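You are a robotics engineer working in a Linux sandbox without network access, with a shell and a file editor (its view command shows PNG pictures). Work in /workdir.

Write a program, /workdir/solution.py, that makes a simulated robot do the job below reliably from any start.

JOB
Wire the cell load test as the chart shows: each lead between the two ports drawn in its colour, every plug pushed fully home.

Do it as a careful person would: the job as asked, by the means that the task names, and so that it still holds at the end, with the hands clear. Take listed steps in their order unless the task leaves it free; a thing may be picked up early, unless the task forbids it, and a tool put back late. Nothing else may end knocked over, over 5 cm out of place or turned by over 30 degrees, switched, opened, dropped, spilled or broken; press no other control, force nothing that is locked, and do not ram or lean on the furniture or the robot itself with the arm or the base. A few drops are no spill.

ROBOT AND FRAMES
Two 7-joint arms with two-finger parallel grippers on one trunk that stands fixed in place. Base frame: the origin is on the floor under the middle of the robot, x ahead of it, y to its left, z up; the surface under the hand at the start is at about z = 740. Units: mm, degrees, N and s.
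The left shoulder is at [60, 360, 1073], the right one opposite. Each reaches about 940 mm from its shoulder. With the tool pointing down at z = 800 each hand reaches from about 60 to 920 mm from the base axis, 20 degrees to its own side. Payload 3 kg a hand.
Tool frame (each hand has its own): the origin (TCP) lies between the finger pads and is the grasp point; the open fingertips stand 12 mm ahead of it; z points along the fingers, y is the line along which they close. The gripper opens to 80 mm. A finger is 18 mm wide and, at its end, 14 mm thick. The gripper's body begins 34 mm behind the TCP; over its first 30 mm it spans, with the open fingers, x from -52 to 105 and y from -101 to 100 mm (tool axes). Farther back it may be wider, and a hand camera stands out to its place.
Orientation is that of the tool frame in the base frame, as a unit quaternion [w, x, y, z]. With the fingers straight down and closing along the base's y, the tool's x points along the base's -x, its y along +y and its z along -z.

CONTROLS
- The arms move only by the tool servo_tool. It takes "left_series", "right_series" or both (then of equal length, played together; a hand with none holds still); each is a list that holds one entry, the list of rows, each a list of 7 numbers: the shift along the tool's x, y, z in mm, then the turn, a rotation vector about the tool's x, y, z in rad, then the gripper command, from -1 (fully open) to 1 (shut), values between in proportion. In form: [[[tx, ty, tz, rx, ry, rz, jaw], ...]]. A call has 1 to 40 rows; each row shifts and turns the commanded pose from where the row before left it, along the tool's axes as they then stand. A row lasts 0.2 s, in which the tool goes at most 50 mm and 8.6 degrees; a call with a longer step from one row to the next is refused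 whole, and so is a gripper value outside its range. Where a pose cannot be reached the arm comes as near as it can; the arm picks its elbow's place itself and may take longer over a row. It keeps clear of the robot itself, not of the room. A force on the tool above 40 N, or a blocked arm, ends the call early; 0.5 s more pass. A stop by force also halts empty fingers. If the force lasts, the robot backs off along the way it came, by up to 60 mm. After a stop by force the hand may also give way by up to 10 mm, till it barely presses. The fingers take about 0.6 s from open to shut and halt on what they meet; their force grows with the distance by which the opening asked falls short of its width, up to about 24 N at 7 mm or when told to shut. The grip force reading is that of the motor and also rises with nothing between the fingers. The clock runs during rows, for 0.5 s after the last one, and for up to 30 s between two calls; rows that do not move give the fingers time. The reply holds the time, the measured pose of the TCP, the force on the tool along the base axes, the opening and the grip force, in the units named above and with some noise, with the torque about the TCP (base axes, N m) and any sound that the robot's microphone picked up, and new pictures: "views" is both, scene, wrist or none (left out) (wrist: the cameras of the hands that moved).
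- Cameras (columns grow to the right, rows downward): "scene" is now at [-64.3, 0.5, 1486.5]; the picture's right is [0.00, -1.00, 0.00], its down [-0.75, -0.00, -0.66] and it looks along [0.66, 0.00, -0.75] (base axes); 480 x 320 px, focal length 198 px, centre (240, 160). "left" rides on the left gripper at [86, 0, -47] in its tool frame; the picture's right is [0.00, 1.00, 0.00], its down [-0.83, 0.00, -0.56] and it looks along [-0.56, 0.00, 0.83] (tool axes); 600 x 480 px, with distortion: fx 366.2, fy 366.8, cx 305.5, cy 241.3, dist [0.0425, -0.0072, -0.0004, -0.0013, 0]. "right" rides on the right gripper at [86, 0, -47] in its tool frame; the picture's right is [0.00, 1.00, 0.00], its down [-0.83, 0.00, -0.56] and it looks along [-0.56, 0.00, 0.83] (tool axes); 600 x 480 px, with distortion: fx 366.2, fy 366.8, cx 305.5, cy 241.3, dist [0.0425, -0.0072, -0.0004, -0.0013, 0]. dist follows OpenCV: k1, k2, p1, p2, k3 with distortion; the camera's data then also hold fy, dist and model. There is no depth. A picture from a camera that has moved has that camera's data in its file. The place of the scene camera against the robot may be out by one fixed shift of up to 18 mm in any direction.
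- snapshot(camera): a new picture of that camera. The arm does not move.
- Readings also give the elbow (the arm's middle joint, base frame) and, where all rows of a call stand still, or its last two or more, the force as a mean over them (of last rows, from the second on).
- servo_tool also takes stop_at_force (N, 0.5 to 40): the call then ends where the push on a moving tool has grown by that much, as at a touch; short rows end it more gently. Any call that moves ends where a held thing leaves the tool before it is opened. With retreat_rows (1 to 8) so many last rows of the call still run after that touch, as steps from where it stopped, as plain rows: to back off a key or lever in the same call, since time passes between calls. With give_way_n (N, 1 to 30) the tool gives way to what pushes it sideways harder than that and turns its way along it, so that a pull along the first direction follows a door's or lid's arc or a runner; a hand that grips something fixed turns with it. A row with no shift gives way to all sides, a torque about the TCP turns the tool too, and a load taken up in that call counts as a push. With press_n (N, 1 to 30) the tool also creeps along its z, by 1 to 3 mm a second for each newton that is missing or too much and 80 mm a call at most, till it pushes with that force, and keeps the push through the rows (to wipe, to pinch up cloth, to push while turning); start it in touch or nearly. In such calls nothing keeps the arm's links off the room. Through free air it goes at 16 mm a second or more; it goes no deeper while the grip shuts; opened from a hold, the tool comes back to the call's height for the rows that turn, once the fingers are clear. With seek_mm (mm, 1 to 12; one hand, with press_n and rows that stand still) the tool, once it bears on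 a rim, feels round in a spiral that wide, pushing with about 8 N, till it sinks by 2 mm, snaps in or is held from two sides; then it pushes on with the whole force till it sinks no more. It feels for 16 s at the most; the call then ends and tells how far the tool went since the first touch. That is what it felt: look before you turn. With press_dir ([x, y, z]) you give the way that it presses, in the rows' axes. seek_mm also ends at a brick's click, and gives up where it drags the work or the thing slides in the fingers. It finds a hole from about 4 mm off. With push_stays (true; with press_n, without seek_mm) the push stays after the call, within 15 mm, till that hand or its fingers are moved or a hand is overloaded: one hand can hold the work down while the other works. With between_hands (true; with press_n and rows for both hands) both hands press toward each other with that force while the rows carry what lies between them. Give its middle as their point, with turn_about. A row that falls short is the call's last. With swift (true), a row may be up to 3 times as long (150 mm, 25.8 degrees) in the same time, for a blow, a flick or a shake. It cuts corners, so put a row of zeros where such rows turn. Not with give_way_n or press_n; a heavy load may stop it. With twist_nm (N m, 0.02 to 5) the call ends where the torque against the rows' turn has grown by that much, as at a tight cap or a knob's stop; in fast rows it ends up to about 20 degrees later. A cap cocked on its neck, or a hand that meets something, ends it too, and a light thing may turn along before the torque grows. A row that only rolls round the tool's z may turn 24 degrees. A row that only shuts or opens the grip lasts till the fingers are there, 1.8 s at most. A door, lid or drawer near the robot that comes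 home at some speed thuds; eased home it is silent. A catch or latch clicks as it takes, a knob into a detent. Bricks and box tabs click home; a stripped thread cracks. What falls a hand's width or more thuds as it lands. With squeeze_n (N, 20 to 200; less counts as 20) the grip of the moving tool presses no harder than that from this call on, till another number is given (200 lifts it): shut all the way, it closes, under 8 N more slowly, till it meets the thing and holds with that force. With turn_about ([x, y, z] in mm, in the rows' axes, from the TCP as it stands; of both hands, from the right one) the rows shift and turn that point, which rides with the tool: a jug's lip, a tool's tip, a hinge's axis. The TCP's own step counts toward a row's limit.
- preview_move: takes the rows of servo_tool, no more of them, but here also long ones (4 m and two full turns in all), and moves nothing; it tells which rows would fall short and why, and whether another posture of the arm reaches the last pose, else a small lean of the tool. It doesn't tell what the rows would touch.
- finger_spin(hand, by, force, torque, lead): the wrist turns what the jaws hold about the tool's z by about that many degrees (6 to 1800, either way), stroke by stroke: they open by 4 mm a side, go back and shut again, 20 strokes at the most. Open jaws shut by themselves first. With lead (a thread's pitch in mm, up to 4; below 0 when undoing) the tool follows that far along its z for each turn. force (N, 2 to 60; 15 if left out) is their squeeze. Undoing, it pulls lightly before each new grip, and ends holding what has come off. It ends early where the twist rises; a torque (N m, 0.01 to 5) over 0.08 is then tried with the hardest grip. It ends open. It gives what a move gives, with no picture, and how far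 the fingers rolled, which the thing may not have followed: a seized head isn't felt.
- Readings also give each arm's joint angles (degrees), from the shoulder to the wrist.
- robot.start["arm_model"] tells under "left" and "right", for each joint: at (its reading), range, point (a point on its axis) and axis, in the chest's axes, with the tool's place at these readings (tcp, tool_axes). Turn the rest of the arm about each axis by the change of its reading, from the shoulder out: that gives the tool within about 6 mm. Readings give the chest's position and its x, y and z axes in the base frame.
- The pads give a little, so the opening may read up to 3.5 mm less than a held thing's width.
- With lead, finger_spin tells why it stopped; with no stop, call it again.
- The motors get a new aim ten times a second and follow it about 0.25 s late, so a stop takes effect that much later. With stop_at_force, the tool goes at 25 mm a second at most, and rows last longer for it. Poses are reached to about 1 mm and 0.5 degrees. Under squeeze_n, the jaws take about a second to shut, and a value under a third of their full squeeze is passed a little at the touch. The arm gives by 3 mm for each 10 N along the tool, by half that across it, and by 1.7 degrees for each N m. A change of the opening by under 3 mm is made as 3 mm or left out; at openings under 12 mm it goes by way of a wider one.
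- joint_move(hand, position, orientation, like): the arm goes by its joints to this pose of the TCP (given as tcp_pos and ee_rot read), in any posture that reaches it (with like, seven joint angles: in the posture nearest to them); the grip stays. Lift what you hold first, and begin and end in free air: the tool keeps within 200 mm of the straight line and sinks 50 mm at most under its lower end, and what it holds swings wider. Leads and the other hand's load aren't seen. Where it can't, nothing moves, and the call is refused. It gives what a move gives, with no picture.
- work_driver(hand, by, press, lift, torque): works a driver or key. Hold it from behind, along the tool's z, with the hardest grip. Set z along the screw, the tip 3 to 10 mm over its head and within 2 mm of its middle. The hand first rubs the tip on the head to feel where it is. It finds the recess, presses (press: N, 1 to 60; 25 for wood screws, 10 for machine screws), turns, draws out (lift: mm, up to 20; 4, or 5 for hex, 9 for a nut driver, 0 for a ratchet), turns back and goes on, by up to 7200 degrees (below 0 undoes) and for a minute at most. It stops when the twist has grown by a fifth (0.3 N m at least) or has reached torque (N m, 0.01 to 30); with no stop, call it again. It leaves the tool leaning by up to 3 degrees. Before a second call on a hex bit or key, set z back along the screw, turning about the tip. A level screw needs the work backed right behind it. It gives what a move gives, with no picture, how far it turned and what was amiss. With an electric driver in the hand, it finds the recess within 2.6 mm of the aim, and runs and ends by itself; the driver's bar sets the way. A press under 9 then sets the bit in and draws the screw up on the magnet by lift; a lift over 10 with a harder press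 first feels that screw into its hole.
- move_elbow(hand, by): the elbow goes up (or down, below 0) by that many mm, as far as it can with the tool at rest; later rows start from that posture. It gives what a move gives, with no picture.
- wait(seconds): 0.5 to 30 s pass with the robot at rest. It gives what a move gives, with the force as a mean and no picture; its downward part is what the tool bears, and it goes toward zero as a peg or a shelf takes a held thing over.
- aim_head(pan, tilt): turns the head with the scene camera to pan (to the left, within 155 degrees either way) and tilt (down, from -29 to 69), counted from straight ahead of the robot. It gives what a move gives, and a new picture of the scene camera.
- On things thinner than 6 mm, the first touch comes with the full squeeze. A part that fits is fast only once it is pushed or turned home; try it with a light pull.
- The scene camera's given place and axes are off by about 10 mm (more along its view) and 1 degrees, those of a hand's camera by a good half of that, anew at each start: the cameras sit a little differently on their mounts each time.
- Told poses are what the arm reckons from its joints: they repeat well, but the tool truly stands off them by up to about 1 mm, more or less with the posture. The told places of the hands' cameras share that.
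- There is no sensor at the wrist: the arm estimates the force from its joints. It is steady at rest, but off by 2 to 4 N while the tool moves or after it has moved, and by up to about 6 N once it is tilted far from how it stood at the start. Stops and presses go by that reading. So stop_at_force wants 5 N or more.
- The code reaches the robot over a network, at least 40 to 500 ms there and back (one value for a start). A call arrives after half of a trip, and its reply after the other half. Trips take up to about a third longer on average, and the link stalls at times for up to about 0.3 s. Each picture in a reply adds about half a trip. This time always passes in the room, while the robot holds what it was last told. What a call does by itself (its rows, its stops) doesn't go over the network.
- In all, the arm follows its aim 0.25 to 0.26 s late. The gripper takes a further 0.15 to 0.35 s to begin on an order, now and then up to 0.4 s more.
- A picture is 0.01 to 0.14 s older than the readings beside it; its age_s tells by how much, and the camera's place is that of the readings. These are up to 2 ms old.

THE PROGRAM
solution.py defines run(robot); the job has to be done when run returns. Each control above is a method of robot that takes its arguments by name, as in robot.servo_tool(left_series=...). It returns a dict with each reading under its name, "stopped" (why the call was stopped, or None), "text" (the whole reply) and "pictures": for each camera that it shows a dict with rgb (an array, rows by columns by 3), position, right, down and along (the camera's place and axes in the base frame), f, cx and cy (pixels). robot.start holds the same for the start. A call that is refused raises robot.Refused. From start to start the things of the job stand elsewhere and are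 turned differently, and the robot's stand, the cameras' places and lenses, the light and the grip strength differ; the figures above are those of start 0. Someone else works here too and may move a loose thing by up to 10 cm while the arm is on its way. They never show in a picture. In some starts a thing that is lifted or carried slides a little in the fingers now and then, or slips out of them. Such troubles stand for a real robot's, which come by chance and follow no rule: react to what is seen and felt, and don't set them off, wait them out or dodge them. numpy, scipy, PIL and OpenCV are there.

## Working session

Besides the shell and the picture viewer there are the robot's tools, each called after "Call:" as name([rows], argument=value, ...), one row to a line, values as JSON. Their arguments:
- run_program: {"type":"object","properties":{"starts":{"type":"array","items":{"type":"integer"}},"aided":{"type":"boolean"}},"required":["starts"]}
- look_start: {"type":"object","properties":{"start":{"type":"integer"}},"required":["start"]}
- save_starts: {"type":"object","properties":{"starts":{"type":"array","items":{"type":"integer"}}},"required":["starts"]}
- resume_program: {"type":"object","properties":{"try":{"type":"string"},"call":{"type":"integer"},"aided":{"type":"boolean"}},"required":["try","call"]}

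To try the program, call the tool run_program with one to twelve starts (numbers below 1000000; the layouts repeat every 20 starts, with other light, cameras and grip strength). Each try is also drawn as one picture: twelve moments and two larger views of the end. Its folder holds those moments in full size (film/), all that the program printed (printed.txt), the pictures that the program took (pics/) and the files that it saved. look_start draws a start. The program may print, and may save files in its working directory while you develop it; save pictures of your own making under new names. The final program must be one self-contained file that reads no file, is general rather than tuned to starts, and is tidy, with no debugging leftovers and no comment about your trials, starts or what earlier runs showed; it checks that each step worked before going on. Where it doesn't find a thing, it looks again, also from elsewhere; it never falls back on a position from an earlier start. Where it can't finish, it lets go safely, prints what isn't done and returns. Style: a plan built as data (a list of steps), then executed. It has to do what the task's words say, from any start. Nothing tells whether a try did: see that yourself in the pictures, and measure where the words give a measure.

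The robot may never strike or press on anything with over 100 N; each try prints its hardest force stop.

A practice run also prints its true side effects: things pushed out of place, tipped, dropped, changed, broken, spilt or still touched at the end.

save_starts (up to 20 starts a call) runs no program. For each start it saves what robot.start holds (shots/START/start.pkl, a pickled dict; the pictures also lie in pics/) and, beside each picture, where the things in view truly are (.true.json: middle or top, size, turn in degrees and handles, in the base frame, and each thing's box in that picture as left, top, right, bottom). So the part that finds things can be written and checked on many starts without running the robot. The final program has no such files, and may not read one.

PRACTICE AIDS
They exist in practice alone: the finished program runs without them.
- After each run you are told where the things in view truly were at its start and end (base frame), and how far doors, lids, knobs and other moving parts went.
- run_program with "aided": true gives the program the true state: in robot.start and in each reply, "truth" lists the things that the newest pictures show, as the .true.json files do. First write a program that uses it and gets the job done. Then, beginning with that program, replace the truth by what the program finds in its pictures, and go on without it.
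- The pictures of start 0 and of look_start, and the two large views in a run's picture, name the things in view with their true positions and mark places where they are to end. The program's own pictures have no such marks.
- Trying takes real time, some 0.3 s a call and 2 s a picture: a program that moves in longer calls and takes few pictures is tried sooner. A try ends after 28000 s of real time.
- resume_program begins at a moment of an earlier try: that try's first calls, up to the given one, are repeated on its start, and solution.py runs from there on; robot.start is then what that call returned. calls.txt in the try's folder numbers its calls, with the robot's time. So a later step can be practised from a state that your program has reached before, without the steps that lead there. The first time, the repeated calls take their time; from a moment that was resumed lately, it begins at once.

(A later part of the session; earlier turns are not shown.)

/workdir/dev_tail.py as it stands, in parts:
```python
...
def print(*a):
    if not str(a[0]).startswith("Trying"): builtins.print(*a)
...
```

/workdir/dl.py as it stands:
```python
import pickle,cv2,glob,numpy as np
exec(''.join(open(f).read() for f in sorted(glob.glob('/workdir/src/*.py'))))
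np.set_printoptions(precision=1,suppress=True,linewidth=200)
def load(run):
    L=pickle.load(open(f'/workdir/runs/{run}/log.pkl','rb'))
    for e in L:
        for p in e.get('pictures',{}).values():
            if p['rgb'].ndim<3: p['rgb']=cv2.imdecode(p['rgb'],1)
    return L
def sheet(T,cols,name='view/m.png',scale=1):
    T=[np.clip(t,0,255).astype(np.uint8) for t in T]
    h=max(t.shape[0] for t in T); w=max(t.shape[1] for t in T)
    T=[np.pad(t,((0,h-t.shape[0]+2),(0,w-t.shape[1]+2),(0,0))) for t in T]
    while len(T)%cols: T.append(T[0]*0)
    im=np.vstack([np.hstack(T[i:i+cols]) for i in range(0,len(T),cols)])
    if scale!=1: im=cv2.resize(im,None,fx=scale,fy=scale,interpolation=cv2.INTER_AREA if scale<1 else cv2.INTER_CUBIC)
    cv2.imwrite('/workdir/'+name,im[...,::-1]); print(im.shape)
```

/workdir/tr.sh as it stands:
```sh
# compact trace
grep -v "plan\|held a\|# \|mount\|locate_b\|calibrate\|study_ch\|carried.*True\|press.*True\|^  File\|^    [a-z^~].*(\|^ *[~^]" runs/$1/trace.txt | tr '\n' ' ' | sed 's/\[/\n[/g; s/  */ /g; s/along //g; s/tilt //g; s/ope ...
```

```bash
cd /workdir && cat src/e_rig.py dev_tail.py
```

```text
# ---------------------------------------------------------------- moving the robot

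class Rig:
    """The robot, driven by poses in the base frame."""

    def __init__(self, robot):
        self.robot = robot
        self.reply = robot.start
        self.jaw = {hand: -1.0 for hand in HANDS}
        self.mount = {hand: np.zeros(6) for hand in HANDS}
        self.heard = ""

    def call(self, control, **arguments):
        self.reply = getattr(self.robot, control)(**arguments)
        self.heard += str(self.reply.get("heard") or "")
        return self.reply

    def pose(self, hand):
        w, x, y, z = self.reply[f"{hand}_ee_rot"]
        return np.array(self.reply[f"{hand}_tcp_pos"], float), Rotation.from_quat([x, y, z, w]).as_matrix()

    def opening(self, hand):
        return self.reply[f"{hand}_grip_width"]

    def miss(self, hand, position):
        return float(np.linalg.norm(self.pose(hand)[0] - position))

    def turn_miss(self, hand, axes):
        return float(np.degrees(Rotation.from_matrix(self.pose(hand)[1].T @ axes).magnitude()))

    def yaw(self, hand):
        return float(bearing(-self.pose(hand)[1][:, 0]))

    def set_opening(self, hand, width):
        """The opening that the next rows ask for; 0 is a full squeeze."""
        self.jaw[hand] = float(np.clip(1.0 - width / 40.0, -1.0, 1.0))

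    def still(self, hand, count):
        return [[0.0] * 6 + [self.jaw[hand]]] * count

    def rows(self, hand, poses, step):
        position, axes = self.pose(hand)
        rows = []
        for goal, goal_axes in poses:
            turn = Rotation.from_matrix(axes.T @ goal_axes).as_rotvec()
            count = int(np.ceil(max(1.0, np.linalg.norm(goal - position) / step,
                                    np.degrees(np.linalg.norm(turn)) / min(8.0, 2.0 + step / 4))))
            for _ in range(count):
                shift = axes.T @ (goal - position) / count
                rows.append([*map(float, shift), *map(float, turn / count), self.jaw[hand]])
                axes = axes @ Rotation.from_rotvec(turn / count).as_matrix()
            position = goal
        return rows

    def play(self, series, **options):
        """Plays rows for one or both hands; False if the robot stopped on the way."""
        length = max(len(rows) for rows in series.values())
        padded = {hand: rows + self.still(hand, length - len(rows)) for hand, rows in series.items()}
        for first in range(0, length, 40):
            part = {f"{hand}_series": [rows[first:first + 40]] for hand, rows in padded.items()}
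            if self.call("servo_tool", **part, **options)["stopped"]:
                return False
        return True

    def move(self, hand, *poses, step=45.0, rest=0, **options):
        return self.play({hand: self.rows(hand, poses, step) + self.still(hand, rest)}, **options)

    def move_both(self, paths, rest=0):
        series = {hand: self.rows(hand, path, 45.0) for hand, path in paths.items()}
        return self.play({hand: rows + self.still(hand, rest) for hand, rows in series.items()})

    def grip(self, hand, width):
        self.set_opening(hand, width)
        self.play({hand: self.still(hand, 4)})
        return self.opening(hand)

    def look(self, hand):
        reply = self.robot.snapshot(camera=hand)
        view = View(reply["pictures"][hand], self.mount[hand])
        position, axes = self.pose(hand)
        half = self.opening(hand) / 2
        for side in (-1.0, 1.0):
            corners = [(x, side * (half + y), z) for z, thick in ((14.0, 17.0), (-34.0, 32.0))
                       for x in (-13.0, 13.0) for y in (-1.5, thick)]
            view.hide(position + np.array(corners) @ axes.T)
        return view


def camera_pose(target, distance, yaw, tilt):
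    """The tool pose that puts a point in the middle of the hand's picture at this distance."""
    axes = attitude(yaw, tilt)
    camera = np.array([86.0, 0.0, -47.0])
    along = np.array([-0.56, 0.0, 0.83])
    return target - axes @ (camera + distance * along), axes

# ======== development harness
import pickle, os, time, traceback, builtins
np.set_printoptions(precision=1,suppress=True,linewidth=200)
TRACE=[]
def note(*a): TRACE.append(' '.join(str(x) for x in a))
class Spy:
    """records every reply"""
    def __init__(s,robot): s._r=robot; s.log=[]; s.start=robot.start; s.Refused=robot.Refused; s.tag=''; s.truth=robot.start.get('truth'); s.n=0
    def __getattr__(s,n):
        f=getattr(s._r,n)
        def g(**k):
            r=f(**k); s.n+=1; e={a:b for a,b in r.items() if a!='text'}; e['tag']=s.tag; e['ctl']=n; e['n']=s.n
            if 'pictures' in e: e['pictures']={h:{**p,'rgb':cv2.imencode('.png',p['rgb'])[1]} for h,p in e['pictures'].items()}
            s.log.append(e)
            if r.get('truth'): s.truth=r['truth']
            if r.get('stopped') or r.get('heard'): note('     #',s.n,s.tag,(r.get('stopped') or '').split('): ')[-1][:40],'|',r.get('heard'))
            return r
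        return g
    def save(s):
        pickle.dump(s.log,open('log.pkl','wb')); open('trace.txt','w').write('\n'.join(TRACE)+'\n')
SPY=[None]
def true_plugs():
    return [(t['name'].split()[0],np.array(t['centre'])-8.5*heading(t['yaw']+90),wrap(t['yaw']+90),t.get('tilt')) for t in (SPY[0].truth or []) if 'test plug' in t['name']]
def P(job,p): return f'{p.colour}({job.bench.out(p.centre):.0f},{job.bench.left(p.centre):.0f},{p.yaw:.0f})'
def wrapm(cls,name,before=None,after=None):
    f=getattr(cls,name)
    def g(self,*a,**k):
        old=SPY[0].tag; SPY[0].tag=name
        if before: before(self,*a,**k)
        try: r=f(self,*a,**k)
        except Trouble as t:
            if name=='do':
                note('   TROUBLE',t)
                if sum('TROUBLE' in x for x in TRACE)>7: raise RuntimeError('too many troubles')
            raise
        finally: SPY[0].tag=old
        if after: after(self,r,*a,**k)
        return r
    setattr(cls,name,g)
def b_do(job,step):
    note(f'[{SPY[0].n} t={job.rig.reply["time_s"]:.0f}]',step.action,*[P(job,a) if isinstance(a,Plug) else a for a in step.arguments[:2]])
def a_survey(job,tb):
    px=lambda p:(float(job.bench.left(p)),float(job.bench.out(p)))
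    SPY[0].log.append(dict(tag='table',n=SPY[0].n,mount=dict(job.rig.mount),bench=(job.bench.middle,job.bench.yaw),rows={h:(b.middle,b.yaw) for h,b in job.rows.items()},plugged=set(job.plugged),plugs=[(p.colour,p.centre,p.yaw,p.score) for p in tb.plugs()],setbacks=[(p.colour,p.centre,p.yaw) for p in job.setbacks]))
    if tb.missing(): note('   MISSING',tb.missing())
def a_next(job,steps): note('   plan',sorted(job.planner.covers),' '.join(f'{x.action[:2]}-{x.arguments[0].colour[:3] if isinstance(x.arguments[0],Plug) else x.arguments[0]}{x.arguments[1] if len(x.arguments)>1 else ""}' for x in steps))
def inhand(job,hand,colour,label):
    if not SPY[0].start.get('truth'): return
    old=SPY[0].tag; SPY[0].tag='inhand'; job.rig.look(hand); SPY[0].tag=old
    pos,ax=job.rig.pose(hand); T=[t for t in true_plugs() if t[0]==colour]
    if T:
        t=min(T,key=lambda t:length(t[1]-pos)); y=job.rig.yaw(hand); d=t[1]-pos
        note('   ',label,'a,s,z',np.array([d@heading(y),d@heading(y+90),d[2]]),'yaw',round(wrap(t[2]-y),1),'tilt',t[3],'w',job.rig.opening(hand))
def a_pick(job,g,plug,first,suits):
    note('    grasp',g.hand[0],'along',g.along,'tilt',g.tilt,'clutter',round(float(g.clutter.sum()),1),'FIRST' if g is first else '',f'w{job.rig.opening(g.hand)}',f'back{job.rig.miss(g.hand,g.jaws.centre):.0f}' if job.rig.miss(g.hand,g.jaws.centre)>5 else '')
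def a_carry(job,r,grasp,goal,partner):
    note('    carried',P(job,goal),r); inhand(job,grasp.hand,grasp.jaws.colour,'held')
def a_press(job,r,hand,force,**k): note('    press',force,r,'out',round(float(job.rows[hand].out(job.rig.pose(hand)[0])),1))
def a_stands(sc,r,plug): note('    stands_out',plug.colour,r,[round(float((plug.centre-t[1])@heading(plug.yaw)),1) for t in true_plugs() if length(t[1]-plug.centre)<15])
def a_cal(job,r,hand): note('    mount',job.rig.mount[hand],job.rows[hand])
wrapm(Job,'do',b_do); wrapm(Job,'survey',None,a_survey); wrapm(Job,'next_steps',None,a_next); wrapm(Job,'pick_up',None,a_pick); wrapm(Job,'carry',None,a_carry)
wrapm(Job,'press',None,a_press); wrapm(Scene,'stands_out',None,a_stands); wrapm(Job,'calibrate',None,a_cal)
for n_ in ('inspect','reach_down','let_go','lay_down','pick_up','plug_in'): wrapm(Job,n_)
def print(*a):
    if not str(a[0]).startswith("Trying"): builtins.print(*a)
real_run=run
def run(robot):
    SPY[0]=Spy(robot); t0=time.time()
    try: real_run(SPY[0])
    except Exception: note(traceback.format_exc()); print('CRASH',traceback.format_exc()[-150:])
    note('real',round(time.time()-t0)); SPY[0].save()
```

```bash
cd /workdir && cat src/f_job.py
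```

```text
# ---------------------------------------------------------------- doing the job

MOST_MOVES = 60
BODY_WIDTH, CORD_WIDTH = (10.0, 12.8), (0.8, 7.5)      # what the opening reads when they are held
APPROACH = 27.0
HIGHEST_CARRY = 220.0

# Views of the socket row for a camera's calibration: offset to the hand's side, distance, yaw, tilt.
CALIBRATION_VIEWS = ((170, 230, 0, 30), (120, 190, -35, 12), (60, 170, 0, 0), (120, 190, 35, 12),
                     (40, 220, 0, 30), (170, 160, 0, 5), (100, 190, -20, 30), (100, 190, 20, 0))
# Views of the mat: the point looked at (out, to the hand's side), distance, tilt.
SURVEY_VIEWS = ((140, 135, 360, -20), (210, 190, 330, -30), (90, 140, 280, -8))


def nearest_hand(point):
    return min(HANDS, key=lambda hand: stretch(hand, point, FINGERS_DOWN))


class Job:
    """The steps that a plan is made of."""

    def __init__(self, robot):
        self.rig = Rig(robot)
        self.bench = None
        self.rows = {}
        self.wiring = None
        self.plugged = set()
        self.home = set()
        self.pushes = [0] * len(SOCKET_NAMES)
        self.setbacks = []
        self.planner = None

    def do(self, step):
        getattr(self, step.action)(*step.arguments)

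    # -- getting ready

    def locate_bench(self):
        rig, best = self.rig, (None, 0.0)
        for x, y in ((500.0, -35.0), (560.0, -120.0), (540.0, 60.0), (450.0, -35.0)):
            rig.move_both({hand: [(np.array([x, y + 165.0 * SIDE[hand], 1060.0]), attitude())] for hand in HANDS}, rest=1)
            best = max([best] + [find_bench(rig.look(hand)) for hand in HANDS], key=lambda found: found[1])
            if best[1] > 6.5:
                break
        if best[1] < 4.5:
            raise Trouble("the instruments were not found")
        self.bench = best[0]

    def park(self, hand):
        place = np.array([420.0, 430.0 * SIDE[hand], 1050.0])
        if self.rig.miss(hand, place) > 10.0:
            self.rig.move(hand, (place, attitude()))

    def calibrate(self, hand):
        """Measures the camera's mount, and the socket row as this hand will meet it."""
        self.park(OTHER[hand])
        pictures = []
        for shift in (0.0, 45.0):
            for left, distance, yaw, tilt in CALIBRATION_VIEWS:
                target = self.bench.place(0.0, SIDE[hand] * (left + shift), SOCKET_Z)
                self.rig.move(hand, camera_pose(target, distance, self.bench.yaw + yaw, tilt), rest=1)
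                pictures.append(self.rig.look(hand).picture)
            try:
                self.rig.mount[hand], self.rows[hand], misfit = fit_mount(pictures, self.bench)
            except Trouble:
                continue
            if misfit < 0.7:
                self.bench = self.rows[hand]
                self.park(hand)
                return
        raise Trouble(f"the {hand} camera could not be calibrated")

    def study_chart(self):
        """Reads the chart until two views agree."""
        readings = []
        for hand, distance, left in product(HANDS, (400.0, 360.0), (0.0, 30.0)):
            self.park(OTHER[hand])
            target = self.bench.place(-190.0, SIDE[hand] * left, 900.0)
            self.rig.move(hand, camera_pose(target, distance, self.bench.yaw, 35.0), rest=1)
            reading = read_chart(self.rig.look(hand))
            if reading is not None and reading in readings:
                self.wiring = reading
                self.park(hand)
                return
            readings.append(reading)
        raise Trouble("the chart could not be read")

    # -- looking at the leads

    def survey(self):
        """Looks at the mat with both hands, and again from elsewhere while a plug is missing."""
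        scenes = []
        for out, left, distance, tilt in SURVEY_VIEWS:
            for hand in sorted(HANDS, key=lambda hand: self.rig.pose(hand)[0][2]):
                target = self.bench.place(out, SIDE[hand] * left, TABLE_Z)
                self.rig.set_opening(hand, 80.0)
                self.rig.move(hand, camera_pose(target, distance, self.bench.yaw, tilt), rest=1)
            scenes += [Scene(self.rig.look(hand), self.bench) for hand in HANDS]
            table = Table(scenes, self.bench, self.wiring, self.plugged, self.setbacks)
            if not table.missing():
                break
        self.plugged = set(table.seated)
        self.home &= self.plugged
        self.planner = Planner(table)
        return table

    def inspect(self):
        """Looks closely at the plugs in their sockets; notes those that are not fully home."""
        for hand, pair in product(HANDS, range(0, len(SOCKET_NAMES), 2)):
            sockets = {pair, pair + 1} & self.plugged
            middle = self.rows[hand].sockets[pair:pair + 2].mean(0) - 20.0 * self.bench.inward
            if sockets and hand == nearest_hand(middle):
                self.park(OTHER[hand])
                self.rig.move(hand, camera_pose(middle, 160.0, self.bench.yaw, 0.0), rest=1)
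                scene = Scene(self.rig.look(hand), self.bench)
                for socket in sockets:
                    gap = scene.stands_out(seated_plug(self.rows[hand], socket, self.wiring[socket]))
                    if gap is not None:
                        (self.home.add if gap < 2.2 else self.home.discard)(socket)

    # -- handling a plug

    def reach_down(self, hand, position, axes):
        """Lowers the open fingers onto a place, feeling for anything in the way."""
        rig, above = self.rig, (position + 30.0 * UP, axes)
        rig.move(hand, above, step=25.0, rest=1)
        if rig.miss(hand, above[0]) > 3.0 or rig.turn_miss(hand, axes) > 3.0:
            raise Trouble("the hand does not get there")
        if not rig.move(hand, (position, axes), step=5.0, rest=1, stop_at_force=8.0) or rig.miss(hand, position) > 2.0:
            raise Trouble("something is in the way of the fingers")

    def let_go(self, hand, width=21.0):
        """Opens the fingers a little and lifts them clear."""
        self.rig.grip(hand, width)
        position, axes = self.rig.pose(hand)
        self.rig.move(hand, (at_height(position, max(position[2], HOVER_Z + 20.0)), axes), step=15.0)

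    def holding(self, hand, firm=True):
        low, high = BODY_WIDTH if firm else CORD_WIDTH
        return low < self.rig.opening(hand) < high

    def pick_up(self, plug, first, suits):
        """Takes a plug after a last close look, by the best grasp that suits; gives that grasp."""
        rig, hand = self.rig, first.hand
        self.park(OTHER[hand])
        rig.set_opening(hand, first.opening)
        over = first.jaws if first.firm else replace(plug, centre=plug.point(-30.0), yaw=first.jaws.yaw)
        rig.move(hand, (at_height(over.centre, HOVER_Z), attitude(over.yaw, first.tilt)), rest=1)
        scene = Scene(rig.look(hand), self.bench)
        found = scene.locate(plug)
        if found is None:
            self.setbacks.append(plug)
            raise Trouble(f"the {plug.colour} plug is not where it was seen")
        grasps = find_grasps(scene, self.bench, found, self.planner.table.others(plug), self.setbacks)
        grasp = next((grasp for grasp in grasps + [first] if grasp.hand == hand and grasp.firm == first.firm
                      and grasp.clutter.sum() < 1.3 and grasp.along > -100.0 and suits(grasp)), first)
        self.setbacks.append(grasp.jaws)
        if grasp is first and length(found.centre - plug.centre) > 4.0:
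            raise Trouble(f"no room for the fingers at the {plug.colour} plug")
        rig.set_opening(hand, grasp.opening)
        axes = attitude(grasp.jaws.yaw, grasp.tilt)
        self.reach_down(hand, grasp.jaws.centre, axes)
        rig.grip(hand, 0.0)
        if not self.holding(hand, grasp.firm):
            raise Trouble(f"the fingers did not close on the {plug.colour} lead alone")
        self.setbacks.pop()
        back = hooked_length(scene, found)
        if back:
            rig.move(hand, (grasp.jaws.point(-back) + 3.0 * UP, axes), step=10.0, stop_at_force=9.0)
        return grasp

    def carry(self, grasp, goal, partner):
        """Takes the held plug to above a goal, so high that its cord clears the others; False if held back."""
        rig, hand = self.rig, grasp.hand
        here, there, yaw = rig.pose(hand)[0], grasp.place(goal), rig.yaw(hand)
        path = [(at_height(here, max(here[2], HOVER_Z - 15.0)), yaw)]
        highest = np.clip(0.9 * length(there - here), 80.0, HIGHEST_CARRY)
        for part in (0.08, 0.3, 0.5, 0.7, 0.88):
            place = here + part * (there - here)
            span = length((place - partner.centre)[:2]) if partner else 0.0
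            height = np.clip(np.sqrt(max(SLACK_REACH ** 2 - span ** 2, 0.0)), 80.0, highest)
            path.append((at_height(place, TABLE_Z + height), yaw + part * (goal.yaw - yaw)))
        path += [(at_height(there, HOVER_Z - 5.0), goal.yaw), (there + 12.0 * UP, goal.yaw)]
        done = rig.move(hand, *[(place, attitude(yaw, grasp.tilt)) for place, yaw in path], step=30.0, stop_at_force=9.0)
        if not self.holding(hand, grasp.firm):
            raise Trouble(f"the {grasp.jaws.colour} plug slipped out")
        return done and rig.miss(hand, path[-1][0]) < 4.0

    def lay_down(self, grasp, spot):
        place, axes = grasp.place(spot), attitude(spot.yaw, grasp.tilt)
        self.rig.move(grasp.hand, (place + 14.0 * UP, axes), (place + 0.5 * UP, axes), step=5.0, rest=1, stop_at_force=8.0)
        self.let_go(grasp.hand)

    def haul(self, grasp, goal, partner):
        """Carries the held plug to a goal, or else back to where it lay."""
        if not self.carry(grasp, goal, partner):
            start = replace(grasp.jaws, centre=at_height(grasp.jaws.point(-grasp.along), LYING_Z))
            self.carry(grasp, start, partner)
            self.lay_down(grasp, start)
            self.setbacks.append(grasp.jaws)
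            raise Trouble(f"the {start.colour} lead was held back")

    def put_away(self, grasp, spot, partner):
        self.haul(grasp, replace(spot, centre=spot.point(-RUN_UP) + 4.0 * UP), partner)
        self.lay_down(grasp, spot)

    def press(self, hand, force, **options):
        """Pushes the held plug toward the panel; True if it was heard to snap home."""
        direction = self.rig.pose(hand)[1].T @ self.bench.inward
        self.rig.play({hand: self.rig.still(hand, 4)}, press_n=force, press_dir=direction.tolist(), **options)
        return "snap" in self.rig.heard

    # -- the moves

    def shift(self, plug, socket, before):
        """Lays a plug elsewhere on the mat."""
        grasps = self.planner.grasps[plug]
        if not grasps:
            self.setbacks.append(plug)
            raise Trouble(f"the {plug.colour} plug is out of reach")
        first = next((grasp for grasp in grasps if grasp.clutter.sum() < 1.0), grasps[0])
        spot = self.planner.choose_spot(plug, socket, first, before)
        grasp = self.pick_up(plug, first, lambda grasp: grasp.reaches(self.bench, spot))
        self.put_away(grasp, spot, self.planner.table.partner(plug))

    def plug_in(self, plug, socket):
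        rig, partner = self.rig, self.planner.table.partner(plug)
        first = next(grasp for grasp in self.planner.direct[plug, socket] if grasp.clutter.sum() < 1.0)
        grasp = self.pick_up(plug, first, lambda grasp: grasp.can_insert(self.bench, socket))
        hand = grasp.hand
        home = seated_plug(self.rows[hand], socket)
        before = replace(home, centre=home.point(-APPROACH))
        axes = attitude(home.yaw, grasp.tilt)
        self.haul(grasp, before, partner)
        rig.move(hand, (grasp.place(before), axes), step=6.0, rest=1, stop_at_force=9.0)
        rig.heard = ""
        rig.move(hand, (grasp.place(home), axes), step=4.0, stop_at_force=12.0)
        snapped = "snap" in rig.heard or self.press(hand, 24.0, seek_mm=5.0)
        short = (grasp.place(home) - rig.pose(hand)[0]) @ self.bench.inward
        if not snapped and short > 9.0:
            rig.move(hand, (grasp.place(before), axes), step=6.0)
            self.put_away(grasp, self.planner.choose_spot(plug, socket, grasp, ()), partner)
            raise Trouble(f"the {plug.colour} plug did not find {SOCKET_NAMES[socket]}")
        if snapped or self.press(hand, 30.0):
            self.home.add(socket)
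        self.plugged.add(socket)
        self.let_go(hand)

    def push_home(self, socket):
        """Takes a plug that stands out of its socket afresh and pushes it in."""
        hand = nearest_hand(self.bench.sockets[socket])
        self.pushes[socket] += 1
        home = seated_plug(self.rows[hand], socket)
        position, axes = home.point(-7.0) + (GRASP_Z - LYING_Z) * UP, attitude(home.yaw, 6.0)
        self.park(OTHER[hand])
        self.rig.set_opening(hand, 21.0)
        self.rig.move(hand, (at_height(position, HOVER_Z + 20.0), axes))
        self.reach_down(hand, position, axes)
        self.rig.grip(hand, 0.0)
        if not self.holding(hand):
            raise Trouble(f"no hold on the plug in {SOCKET_NAMES[socket]}")
        self.rig.heard = ""
        if self.press(hand, 30.0):
            self.home.add(socket)
        self.let_go(hand)

    # -- the whole

    def next_steps(self):
        """The plan for what is left to do, from a fresh look."""
        self.survey()
        moves = self.planner.plan()
        if not moves:
            self.inspect()
        return [Step("push_home", (socket,)) for socket in self.plugged - self.home if self.pushes[socket] < 3] + moves

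    def wire(self):
        """Does the first step of the plan and plans anew, since every move shifts other leads a little."""
        for _ in range(MOST_MOVES):
            steps = self.next_steps()
            if not steps:
                return
            try:
                self.do(steps[0])
            except Trouble as trouble:
                print(f"Trying again: {trouble}.")
                self.hands_up()
        raise Trouble("too many moves were needed")

    def hands_up(self):
        for hand in HANDS:
            if self.rig.jaw[hand] == 1.0 or self.rig.pose(hand)[0][2] < HOVER_Z:
                self.let_go(hand)

    def withdraw(self):
        self.hands_up()
        for hand in sorted(HANDS, key=lambda hand: self.rig.pose(hand)[0][2]):
            self.park(hand)


PLAN = [Step("locate_bench"), Step("calibrate", ("right",)), Step("calibrate", ("left",)),
        Step("study_chart"), Step("wire")]


def run(robot):
    job = Job(robot)
    try:
        for step in PLAN:
            job.do(step)
    except (Trouble, robot.Refused) as trouble:
        print(f"Stopped: {trouble}.")
    job.withdraw()
    undone = [name for socket, name in enumerate(SOCKET_NAMES) if socket not in job.home]
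    print(f"Not done: {', '.join(undone)}." if undone else "All ten plugs are home as the chart shows.")
```

Call:
run_program(starts=[10,11,13,14], aided=true)

```text
start 10: the program ran to its end; ended at 794 s after 306 calls; force stops 0; side effects: none; picture: runs/011_start10/film.png
truly, at the start (base frame, mm): yellow test lead middle [468.0, -61.0, 743.0]; yellow test plug middle [588.0, -36.0, 746.0], turned -91.0 degrees; yellow test plug middle [588.0, -88.0, 746.0], turned -91.0 degrees; blue test lead middle [497.0, -232.0, 743.0]; blue test plug middle [618.0, -255.0, 746.0], turned -114.0 degrees; blue test plug middle [597.0, -303.0, 746.0], turned -110.0 degrees; red test lead middle [448.0, 96.0, 743.0]; red test plug middle [569.0, 70.0, 746.0], turned -114.0 degrees; green test lead middle [444.0, 253.0, 743.0]; green test plug middle [562.0, 216.0, 746.0], turned -120.0 degrees; black test lead middle [454.0, -208.0, 744.0]; black test plug middle [556.0, -139.0, 746.0], turned -69.0 degrees; black test plug middle [576.0, -187.0, 746.0], turned -67.0 degrees; dipole lid middle [592.0, -405.0, 746.0], turned -82.0 degrees; orange director element middle [487.0, -406.0, 753.0], turned -87.0 degrees; green director element middle [487.0, -467.0, 753.0], turned -94.0 degrees
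truly, at the end (base frame, mm): yellow test lead middle [551.0, 141.0, 752.0]; yellow test plug middle [668.0, 196.0, 766.0], turned -90.0 degrees; yellow test plug middle [668.0, 80.0, 766.0], turned -90.0 degrees; blue test lead middle [552.0, 91.0, 752.0]; blue test plug middle [668.0, 156.0, 766.0], turned -90.0 degrees; blue test plug middle [668.0, 40.0, 766.0], turned -90.0 degrees; red test lead middle [560.0, -47.0, 762.0]; red test plug middle [668.0, 0.0, 766.0], turned 98.0 degrees; red test plug middle [669.0, -116.0, 766.0], turned 90.0 degrees; green test lead middle [580.0, -162.0, 757.0]; green test plug middle [669.0, -232.0, 766.0], turned -90.0 degrees; green test plug middle [668.0, -156.0, 766.0], turned -90.0 degrees; black test lead middle [586.0, -156.0, 754.0]; black test plug middle [668.0, -40.0, 766.0], turned 90.0 degrees; black test plug middle [669.0, -272.0, 766.0], turned 90.0 degrees; orange director element middle [487.0, -406.0, 753.0], turned -87.0 degrees
All ten plugs are home as the chart shows.

start 11: the program ran to its end; ended at 781 s after 284 calls; force stops 0; side effects: rig yellow lead is still touched; picture: runs/011_start11/film.png
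truly, at the start (base frame, mm): yellow test lead middle [532.0, -145.0, 743.0]; yellow test plug middle [651.0, -122.0, 746.0], turned -97.0 degrees; yellow test plug middle [654.0, -173.0, 746.0], turned -89.0 degrees; blue test lead middle [562.0, -401.0, 743.0]; blue test plug middle [684.0, -390.0, 746.0], turned -97.0 degrees; blue test plug middle [678.0, -441.0, 746.0], turned -97.0 degrees; red test lead middle [524.0, -39.0, 744.0]; red test plug middle [646.0, -32.0, 746.0], turned -98.0 degrees; red test plug middle [639.0, -83.0, 746.0], turned -99.0 degrees; green test lead middle [593.0, -37.0, 743.0]; green test plug middle [716.0, -30.0, 746.0], turned -100.0 degrees; green test plug middle [707.0, -82.0, 746.0], turned -100.0 degrees; black test lead middle [502.0, -167.0, 743.0]; black test plug middle [615.0, -219.0, 746.0], turned -130.0 degrees; black test plug middle [581.0, -259.0, 746.0], turned -121.0 degrees; orange director element middle [587.0, -506.0, 753.0], turned -87.0 degrees
truly, at the end (base frame, mm): yellow test lead middle [652.0, 37.0, 751.0]; yellow test plug middle [768.0, -20.0, 766.0], turned -90.0 degrees; blue test lead middle [562.0, -401.0, 743.0]; blue test plug middle [684.0, -390.0, 746.0], turned -97.0 degrees; blue test plug middle [678.0, -441.0, 746.0], turned -97.0 degrees; red test lead middle [651.0, -160.0, 753.0]; red test plug middle [768.0, -100.0, 766.0], turned -90.0 degrees; red test plug middle [769.0, -216.0, 766.0], turned -90.0 degrees; green test lead middle [741.0, -250.0, 752.0]; green test plug middle [769.0, -256.0, 766.0], turned -89.0 degrees; green test plug middle [769.0, -332.0, 766.0], turned 89.0 degrees; black test lead middle [593.0, -20.0, 745.0]; black test plug middle [740.0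, -44.0, 747.0], turned -120.0 degrees; black test plug middle [545.0, -170.0, 746.0], turned 173.0 degrees; orange director element middle [587.0, -506.0, 753.0], turned -87.0 degrees; green director element middle [587.0, -567.0, 753.0], turned -94.0 degrees
CRASH untimeError('too many troubles')
                                             ^^^^^^^^^^^^^^^^^^^^^^^^^^^^^^^^^^^^^^^
RuntimeError: too many troubles

start 13: the program ran to its end; ended at 938 s after 376 calls; force stops 0; side effects: none; picture: runs/011_start13/film.png
truly, at the start (base frame, mm): yellow test lead middle [497.0, -71.0, 743.0]; yellow test plug middle [618.0, -46.0, 746.0], turned -91.0 degrees; yellow test plug middle [618.0, -98.0, 746.0], turned -91.0 degrees; blue test lead middle [408.0, -305.0, 743.0]; blue test plug middle [511.0, -238.0, 746.0], turned -69.0 degrees; blue test plug middle [529.0, -286.0, 746.0], turned -69.0 degrees; red test lead middle [491.0, 16.0, 743.0]; red test plug middle [602.0, 69.0, 746.0], turned -77.0 degrees; red test plug middle [614.0, 18.0, 746.0], turned -77.0 degrees; green test lead middle [408.0, 142.0, 743.0]; green test plug middle [519.0, 195.0, 746.0], turned -77.0 degrees; green test plug middle [531.0, 144.0, 746.0], turned -77.0 degrees; black test lead middle [503.0, -160.0, 743.0]; black test plug middle [626.0, -173.0, 746.0], turned -108.0 degrees; black test plug middle [610.0, -223.0, 746.0], turned -108.0 degrees; orange director element middle [487.0, -406.0, 753.0], turned -87.0 degrees
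truly, at the end (base frame, mm): yellow test lead middle [552.0, 134.0, 750.0]; yellow test plug middle [668.0, 196.0, 766.0], turned -90.0 degrees; yellow test plug middle [668.0, 80.0, 766.0], turned -90.0 degrees; blue test lead middle [562.0, 100.0, 755.0]; blue test plug middle [668.0, 40.0, 766.0], turned -90.0 degrees; blue test plug middle [668.0, 156.0, 766.0], turned -90.0 degrees; red test lead middle [561.0, 7.0, 758.0]; red test plug middle [668.0, -116.0, 766.0], turned 89.0 degrees; red test plug middle [651.0, 70.0, 746.0], turned 71.0 degrees; green test lead middle [550.0, -196.0, 754.0]; green test plug middle [669.0, -156.0, 766.0], turned -90.0 degrees; green test plug middle [669.0, -232.0, 766.0], turned -90.0 degrees; black test lead middle [565.0, -155.0, 753.0]; black test plug middle [669.0, -272.0, 766.0], turned -90.0 degrees; orange director element middle [487.0, -406.0, 753.0], turned -87.0 degrees; green director element middle [487.0, -467.0, 753.0], turned -94.0 degrees
CRASH untimeError('too many troubles')
                                             ^^^^^^^^^^^^^^^^^^^^^^^^^^^^^^^^^^^^^^^
RuntimeError: too many troubles

start 14: the program ran to its end; ended at 700 s after 276 calls; force stops 0; side effects: none; picture: runs/011_start14/film.png
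truly, at the start (base frame, mm): yellow test lead middle [443.0, -113.0, 743.0]; yellow test plug middle [543.0, -42.0, 746.0], turned -67.0 degrees; yellow test plug middle [563.0, -90.0, 746.0], turned -67.0 degrees; blue test lead middle [430.0, -314.0, 743.0]; blue test plug middle [541.0, -262.0, 746.0], turned -77.0 degrees; blue test plug middle [553.0, -313.0, 746.0], turned -77.0 degrees; red test lead middle [441.0, 85.0, 743.0]; red test plug middle [560.0, 56.0, 746.0], turned -116.0 degrees; red test plug middle [538.0, 9.0, 746.0], turned -116.0 degrees; green test lead middle [426.0, 201.0, 743.0]; black test lead middle [494.0, -216.0, 743.0]; black test plug middle [617.0, -208.0, 746.0], turned -98.0 degrees; black test plug middle [609.0, -260.0, 746.0], turned -98.0 degrees; orange director element middle [487.0, -406.0, 753.0], turned -87.0 degrees; dipole lid middle [592.0, -405.0, 746.0], turned -82.0 degrees; green director element middle [487.0, -467.0, 753.0], turned -94.0 degrees
truly, at the end (base frame, mm): yellow test lead middle [552.0, 135.0, 750.0]; yellow test plug middle [668.0, 80.0, 766.0], turned -90.0 degrees; blue test lead middle [562.0, 96.0, 754.0]; blue test plug middle [668.0, 40.0, 766.0], turned -90.0 degrees; blue test plug middle [668.0, 156.0, 766.0], turned -90.0 degrees; red test lead middle [551.0, -60.0, 754.0]; red test plug middle [668.0, 0.0, 766.0], turned -90.0 degrees; red test plug middle [668.0, -116.0, 766.0], turned -90.0 degrees; green test lead middle [573.0, -170.0, 753.0]; green test plug middle [668.0, -232.0, 766.0], turned -90.0 degrees; green test plug middle [668.0, -156.0, 766.0], turned -90.0 degrees; black test lead middle [565.0, -155.0, 753.0]; black test plug middle [668.0, -40.0, 766.0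], turned -90.0 degrees; black test plug middle [668.0, -272.0, 766.0], turned -90.0 degrees; orange director element middle [487.0, -406.0, 753.0], turned -87.0 degrees; green director element middle [487.0, -467.0, 753.0], turned -94.0 degrees
All ten plugs are home as the chart shows.
```

```bash
cd /workdir && sh tr.sh 011_start11; echo; sh tr.sh 011_start13; echo; cat vt.py; grep -h stands_out runs/011_start1[04]/trace.txt
```

```text
[43 t=78] wire 
[47 t=84] shift green(69,110,-9) 7 r -2 6 c0 w10.8 
[62 t=136] plug_in yellow(134,17,-7) 0 l -2 0 c0 w10.8 
[79 t=196] plug_in yellow(126,-41,-43) 2 r 3 0 c0 w10.8 
[96 t=255] shift green(77,46,-26) 7 r -2 12 c0 w11.1 
[111 t=306] plug_in red(144,54,-6) 6 r -2 0 c0.1 w10.8 back64 press 24 False out 19.3 
[130 t=374] shift black(184,-103,-102) 9 r -32 0 c0.6 w1.1 back38 
[146 t=418] plug_in green(145,-23,143) 8 r 3 0 c0 w10.8 
[163 t=481] plug_in green(154,-34,131) 7 r -2 0 c0 w11.1 press 24 False out 22.5 
[181 t=534] plug_in red(138,88,63) 4 r -2 0 c0 w10.8 
[198 t=585] shift black(62,78,-68) 5 r -62 0 c3.3 FIRST w2.7 TROUBLE the black lead was held back 
[215 t=622] shift black(40,100,-21) 5 TROUBLE something is in the way of the fingers 
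[226 t=646] shift black(40,99,-22) 5 TROUBLE something is in the way of the fingers 
[237 t=671] shift black(39,96,-24) 5 TROUBLE something is in the way of the fingers 
[248 t=695] shift black(42,96,-26) 5 TROUBLE no room for the fingers at the black plug 
[257 t=716] shift black(39,95,-26) 5 TROUBLE something is in the way of the fingers 
[268 t=743] shift black(41,96,-28) 5 TROUBLE something is in the way of the fingers 
[279 t=768] shift black(41,97,-30) 5 TROUBLE something is in the way of the fingers Traceback (most recent call last): <run_path>.Trouble: something is in the way of the fingers During handl


[43 t=60] wire 
[47 t=66] shift red(80,105,13) 4 l -2 0 c0 w10.9 
[62 t=99] shift green(153,180,13) 8 l -2 0 c0 w10.9 
[77 t=137] plug_in yellow(67,-8,-1) 0 l -2 0 c0 w10.9 
[94 t=188] shift yellow(51,-44,-74) 2 l -132 0 c6.1 FIRST w3.1 
[109 t=224] shift red(173,126,-92) 6 l -2 0 c0.1 w11.7 back14 
[125 t=268] plug_in black(57,-132,-18) 5 r -2 12 c0 w11.2 press 24 False out 20.7 
[143 t=325] plug_in black(70,-182,-44) 9 r -6 12 c0 w11.2 press 24 False out 26 
[161 t=368] plug_in yellow(130,4,-68) 2 r -2 0 c0 w10.9 
[178 t=414] plug_in red(240,-43,-65) 6 r -2 0 c0.1 w10.9 press 24 False out 22.2 
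[196 t=469] plug_in blue(172,-203,22) 3 r -2 0 c0.1 w10.9 
[213 t=520] plug_in blue(129,-220,-79) 1 r -2 6 c0 w11.2 
[230 t=578] shift red(63,40,-60) 4 l -142 0 c0 FIRST w2.1 
[245 t=610] shift red(26,108,-33) 4 l -122 0 c0 FIRST w2.3 back15 TROUBLE the red lead was held back 
[263 t=653] shift red(32,111,-17) 4 TROUBLE the fingers did not close on the red lead alone 
[275 t=676] shift red(32,111,-18) 4 TROUBLE the fingers did not close on the red lead alone 
[287 t=699] plug_in green(235,124,-24) 8 r -2 0 c0 w10.9 press 24 False out 19.3 
[305 t=767] plug_in green(188,87,95) 7 r -2 0 c0 w10.9 press 24 False out 19.9 
[323 t=834] shift red(32,111,-18) 4 TROUBLE the fingers did not close on the red lead alone 
[335 t=858] shift red(33,109,-21) 4 TROUBLE the fingers did not close on the red lead alone 
[347 t=882] shift red(32,109,-21) 4 TROUBLE the fingers did not close on the red lead alone 
[359 t=905] shift red(32,111,-19) 4 TROUBLE something is in the way of the fingers 
[370 t=924] shift red(29,108,-24) 4 TROUBLE the fingers did not close on the red lead alone Traceback (most recent call last): <run_path>.Trouble: the fingers did not close on the red lead a

import sys
from dl import *
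def tables(run):
    L=load(run); last=[]; out=[]
    for e in L:
        if e['tag']=='survey' and e.get('pictures'): last.append(e)
        if e['tag']=='table': out.append((e,last)); last=[]
    return out
def top(e,pics,draw=True):
    bench=Bench(*e['bench'])
    O,A=np.meshgrid(np.arange(-25,350.),np.arange(350,-370,-1.),indexing='ij'); grid=bench.place(O,A,TABLE_Z+4)
    im=np.zeros(grid.shape,np.uint8)
    for q in pics[:2]:
        h=list(q['pictures'])[0]; v=View(q['pictures'][h],e['mount'][h])
        m=v.shows(grid)&((A>0) if h=='left' else (A<=0)); im[m]=v.sample(grid)[m]
    px=lambda p:(int(round(350-bench.left(p))),int(round(bench.out(p)+25)))
    if draw:
        for c,ce,y,s in e['plugs']:
            if ce[2]<760: p=Plug(c,ce,y); cv2.line(im,px(p.point(0)),px(p.point(36)),(255,0,255),1); cv2.putText(im,f'{s:.2f}'[1:],px(p.point(0,-12)),0,.5,(255,255,255),1)
    cv2.putText(im,str(e['n']),(5,360),0,1,(255,255,255),2)
    return im
if __name__=='__main__':
    T=tables(sys.argv[1]); a,b=int(sys.argv[2]),int(sys.argv[3]); st=int(sys.argv[4]) if len(sys.argv)>4 else 1
    sel=T[a:b:st]; print(len(T)); sheet([top(*t) for t in sel],3 if len(sel)>4 else 2,scale=.7 if len(sel)>4 else 1)
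    stands_out yellow -3.5 [-0.2]
    stands_out blue -4.0 [-0.0]
    stands_out yellow -3.0 [0.3]
    stands_out blue -3.0 [0.5]
    stands_out red -3.75 []
    stands_out black -3.75 []
    stands_out red -3.25 []
    stands_out green -3.25 [-0.5]
    stands_out green -3.5 [-1.6]
    stands_out black -2.75 []
    stands_out yellow -3.5 [-0.6]
    stands_out blue -3.75 [-0.5]
    stands_out yellow -3.5 [-0.4]
    stands_out blue -3.25 [-0.3]
    stands_out red -3.5 [-0.2]
    stands_out black -4.75 [-0.2]
    stands_out red -3.0 [-0.2]
    stands_out green -3.75 [-0.3]
    stands_out green -3.25 [-0.3]
    stands_out black -3.0 [-0.3]
```

```bash
cd /workdir && python3 vt.py 011_start11 0 12
```

```text
17
(1056, 1516, 3)
```

View /workdir/view/m.png

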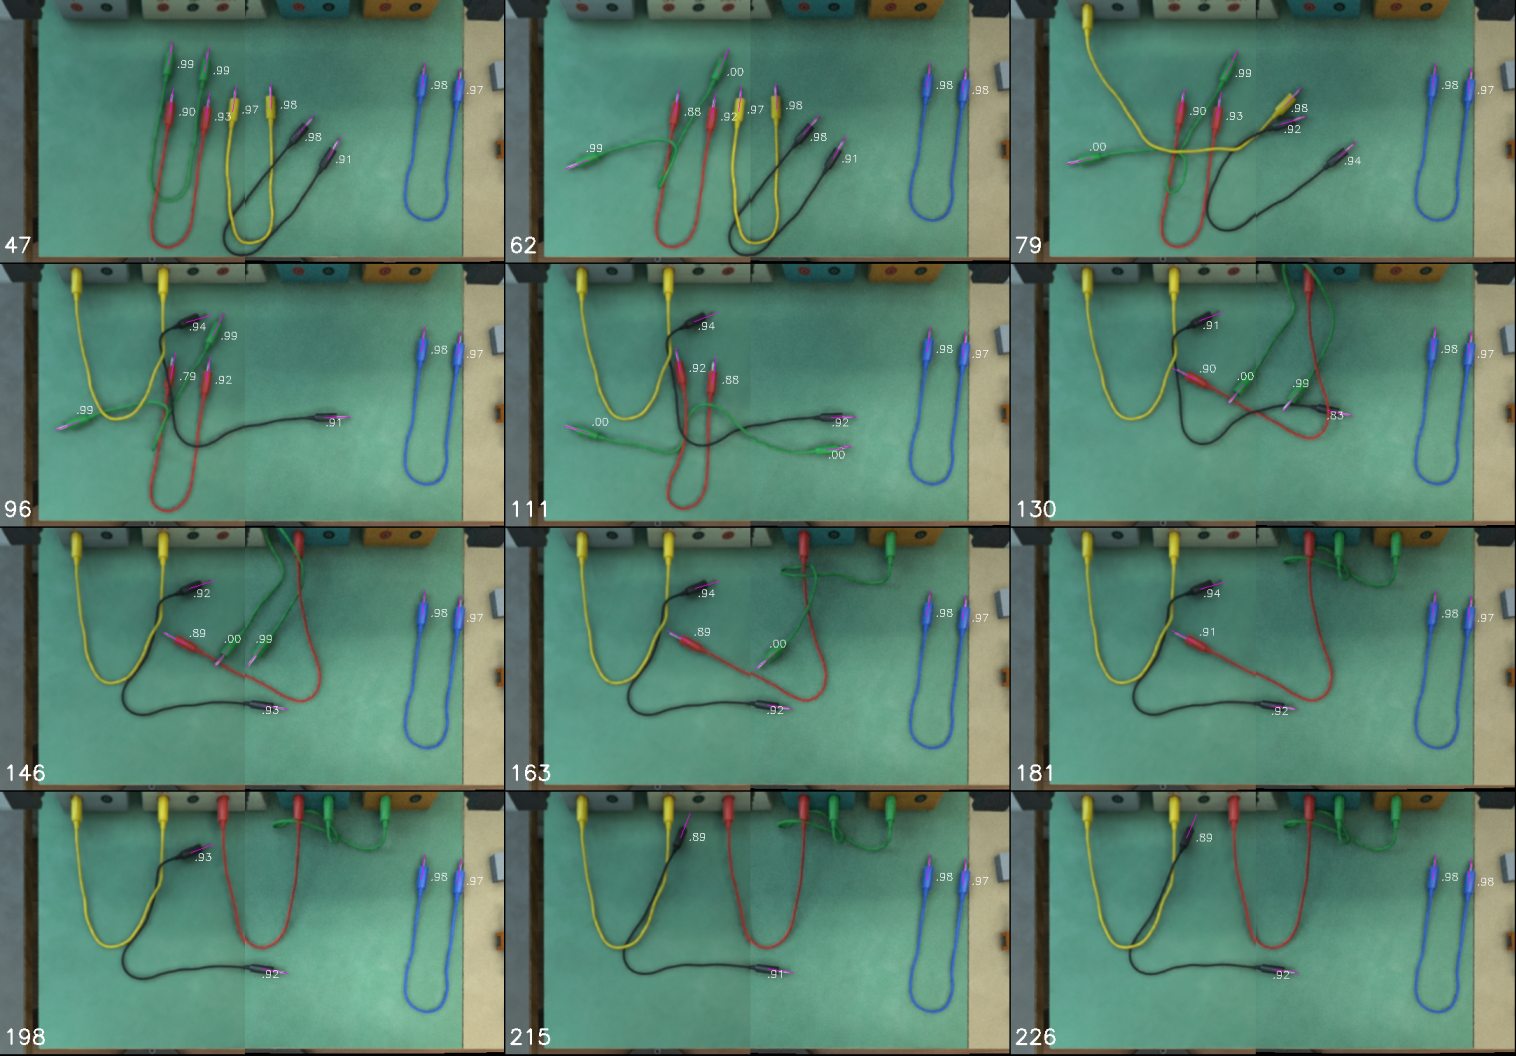

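```bash
cd /workdir && python3 vt.py 011_start13 0 15
```

```text
22
(1320, 1516, 3)
```

View /workdir/view/m.png

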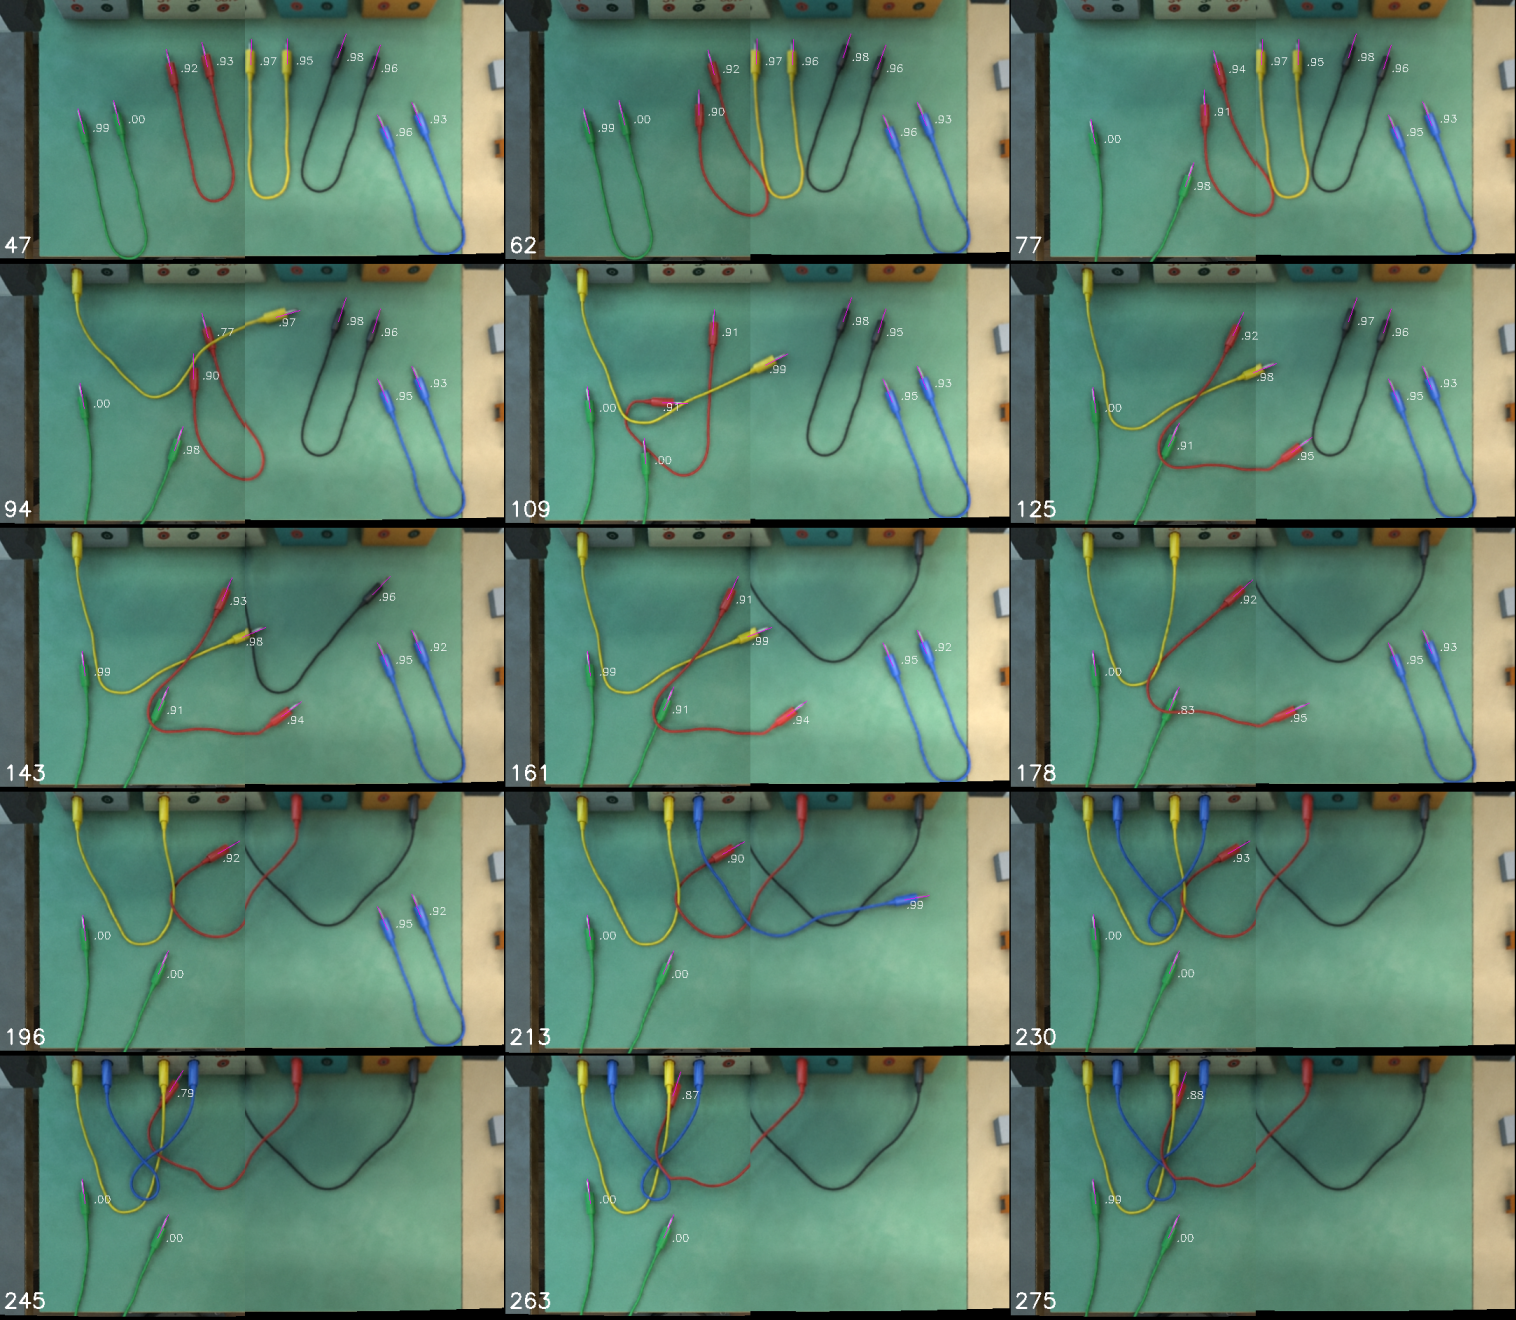

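```bash
cd /workdir && ls runs/011_start13/film | head -20; cat dl.py; python3 - <<'E'
from PIL import Image
im=Image.open('/workdir/runs/011_start13/film.png'); print(im.size)
E
```

```text
00_0s.png
01_27s.png
02_66s.png
03_93s.png
04_125s.png
05_193s.png
06_257s.png
07_377s.png
08_470s.png
09_598s.png
10_846s.png
11_938s.png
import pickle,cv2,glob,numpy as np
exec(''.join(open(f).read() for f in sorted(glob.glob('/workdir/src/*.py'))))
np.set_printoptions(precision=1,suppress=True,linewidth=200)
def load(run):
    L=pickle.load(open(f'/workdir/runs/{run}/log.pkl','rb'))
    for e in L:
        for p in e.get('pictures',{}).values():
            if p['rgb'].ndim<3: p['rgb']=cv2.imdecode(p['rgb'],1)
    return L
def sheet(T,cols,name='view/m.png',scale=1):
    T=[np.clip(t,0,255).astype(np.uint8) for t in T]
    h=max(t.shape[0] for t in T); w=max(t.shape[1] for t in T)
    T=[np.pad(t,((0,h-t.shape[0]+2),(0,w-t.shape[1]+2),(0,0))) for t in T]
    while len(T)%cols: T.append(T[0]*0)
    im=np.vstack([np.hstack(T[i:i+cols]) for i in range(0,len(T),cols)])
    if scale!=1: im=cv2.resize(im,None,fx=scale,fy=scale,interpolation=cv2.INTER_AREA if scale<1 else cv2.INTER_CUBIC)
    cv2.imwrite('/workdir/'+name,im[...,::-1]); print(im.shape)
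(1280, 1000)
```

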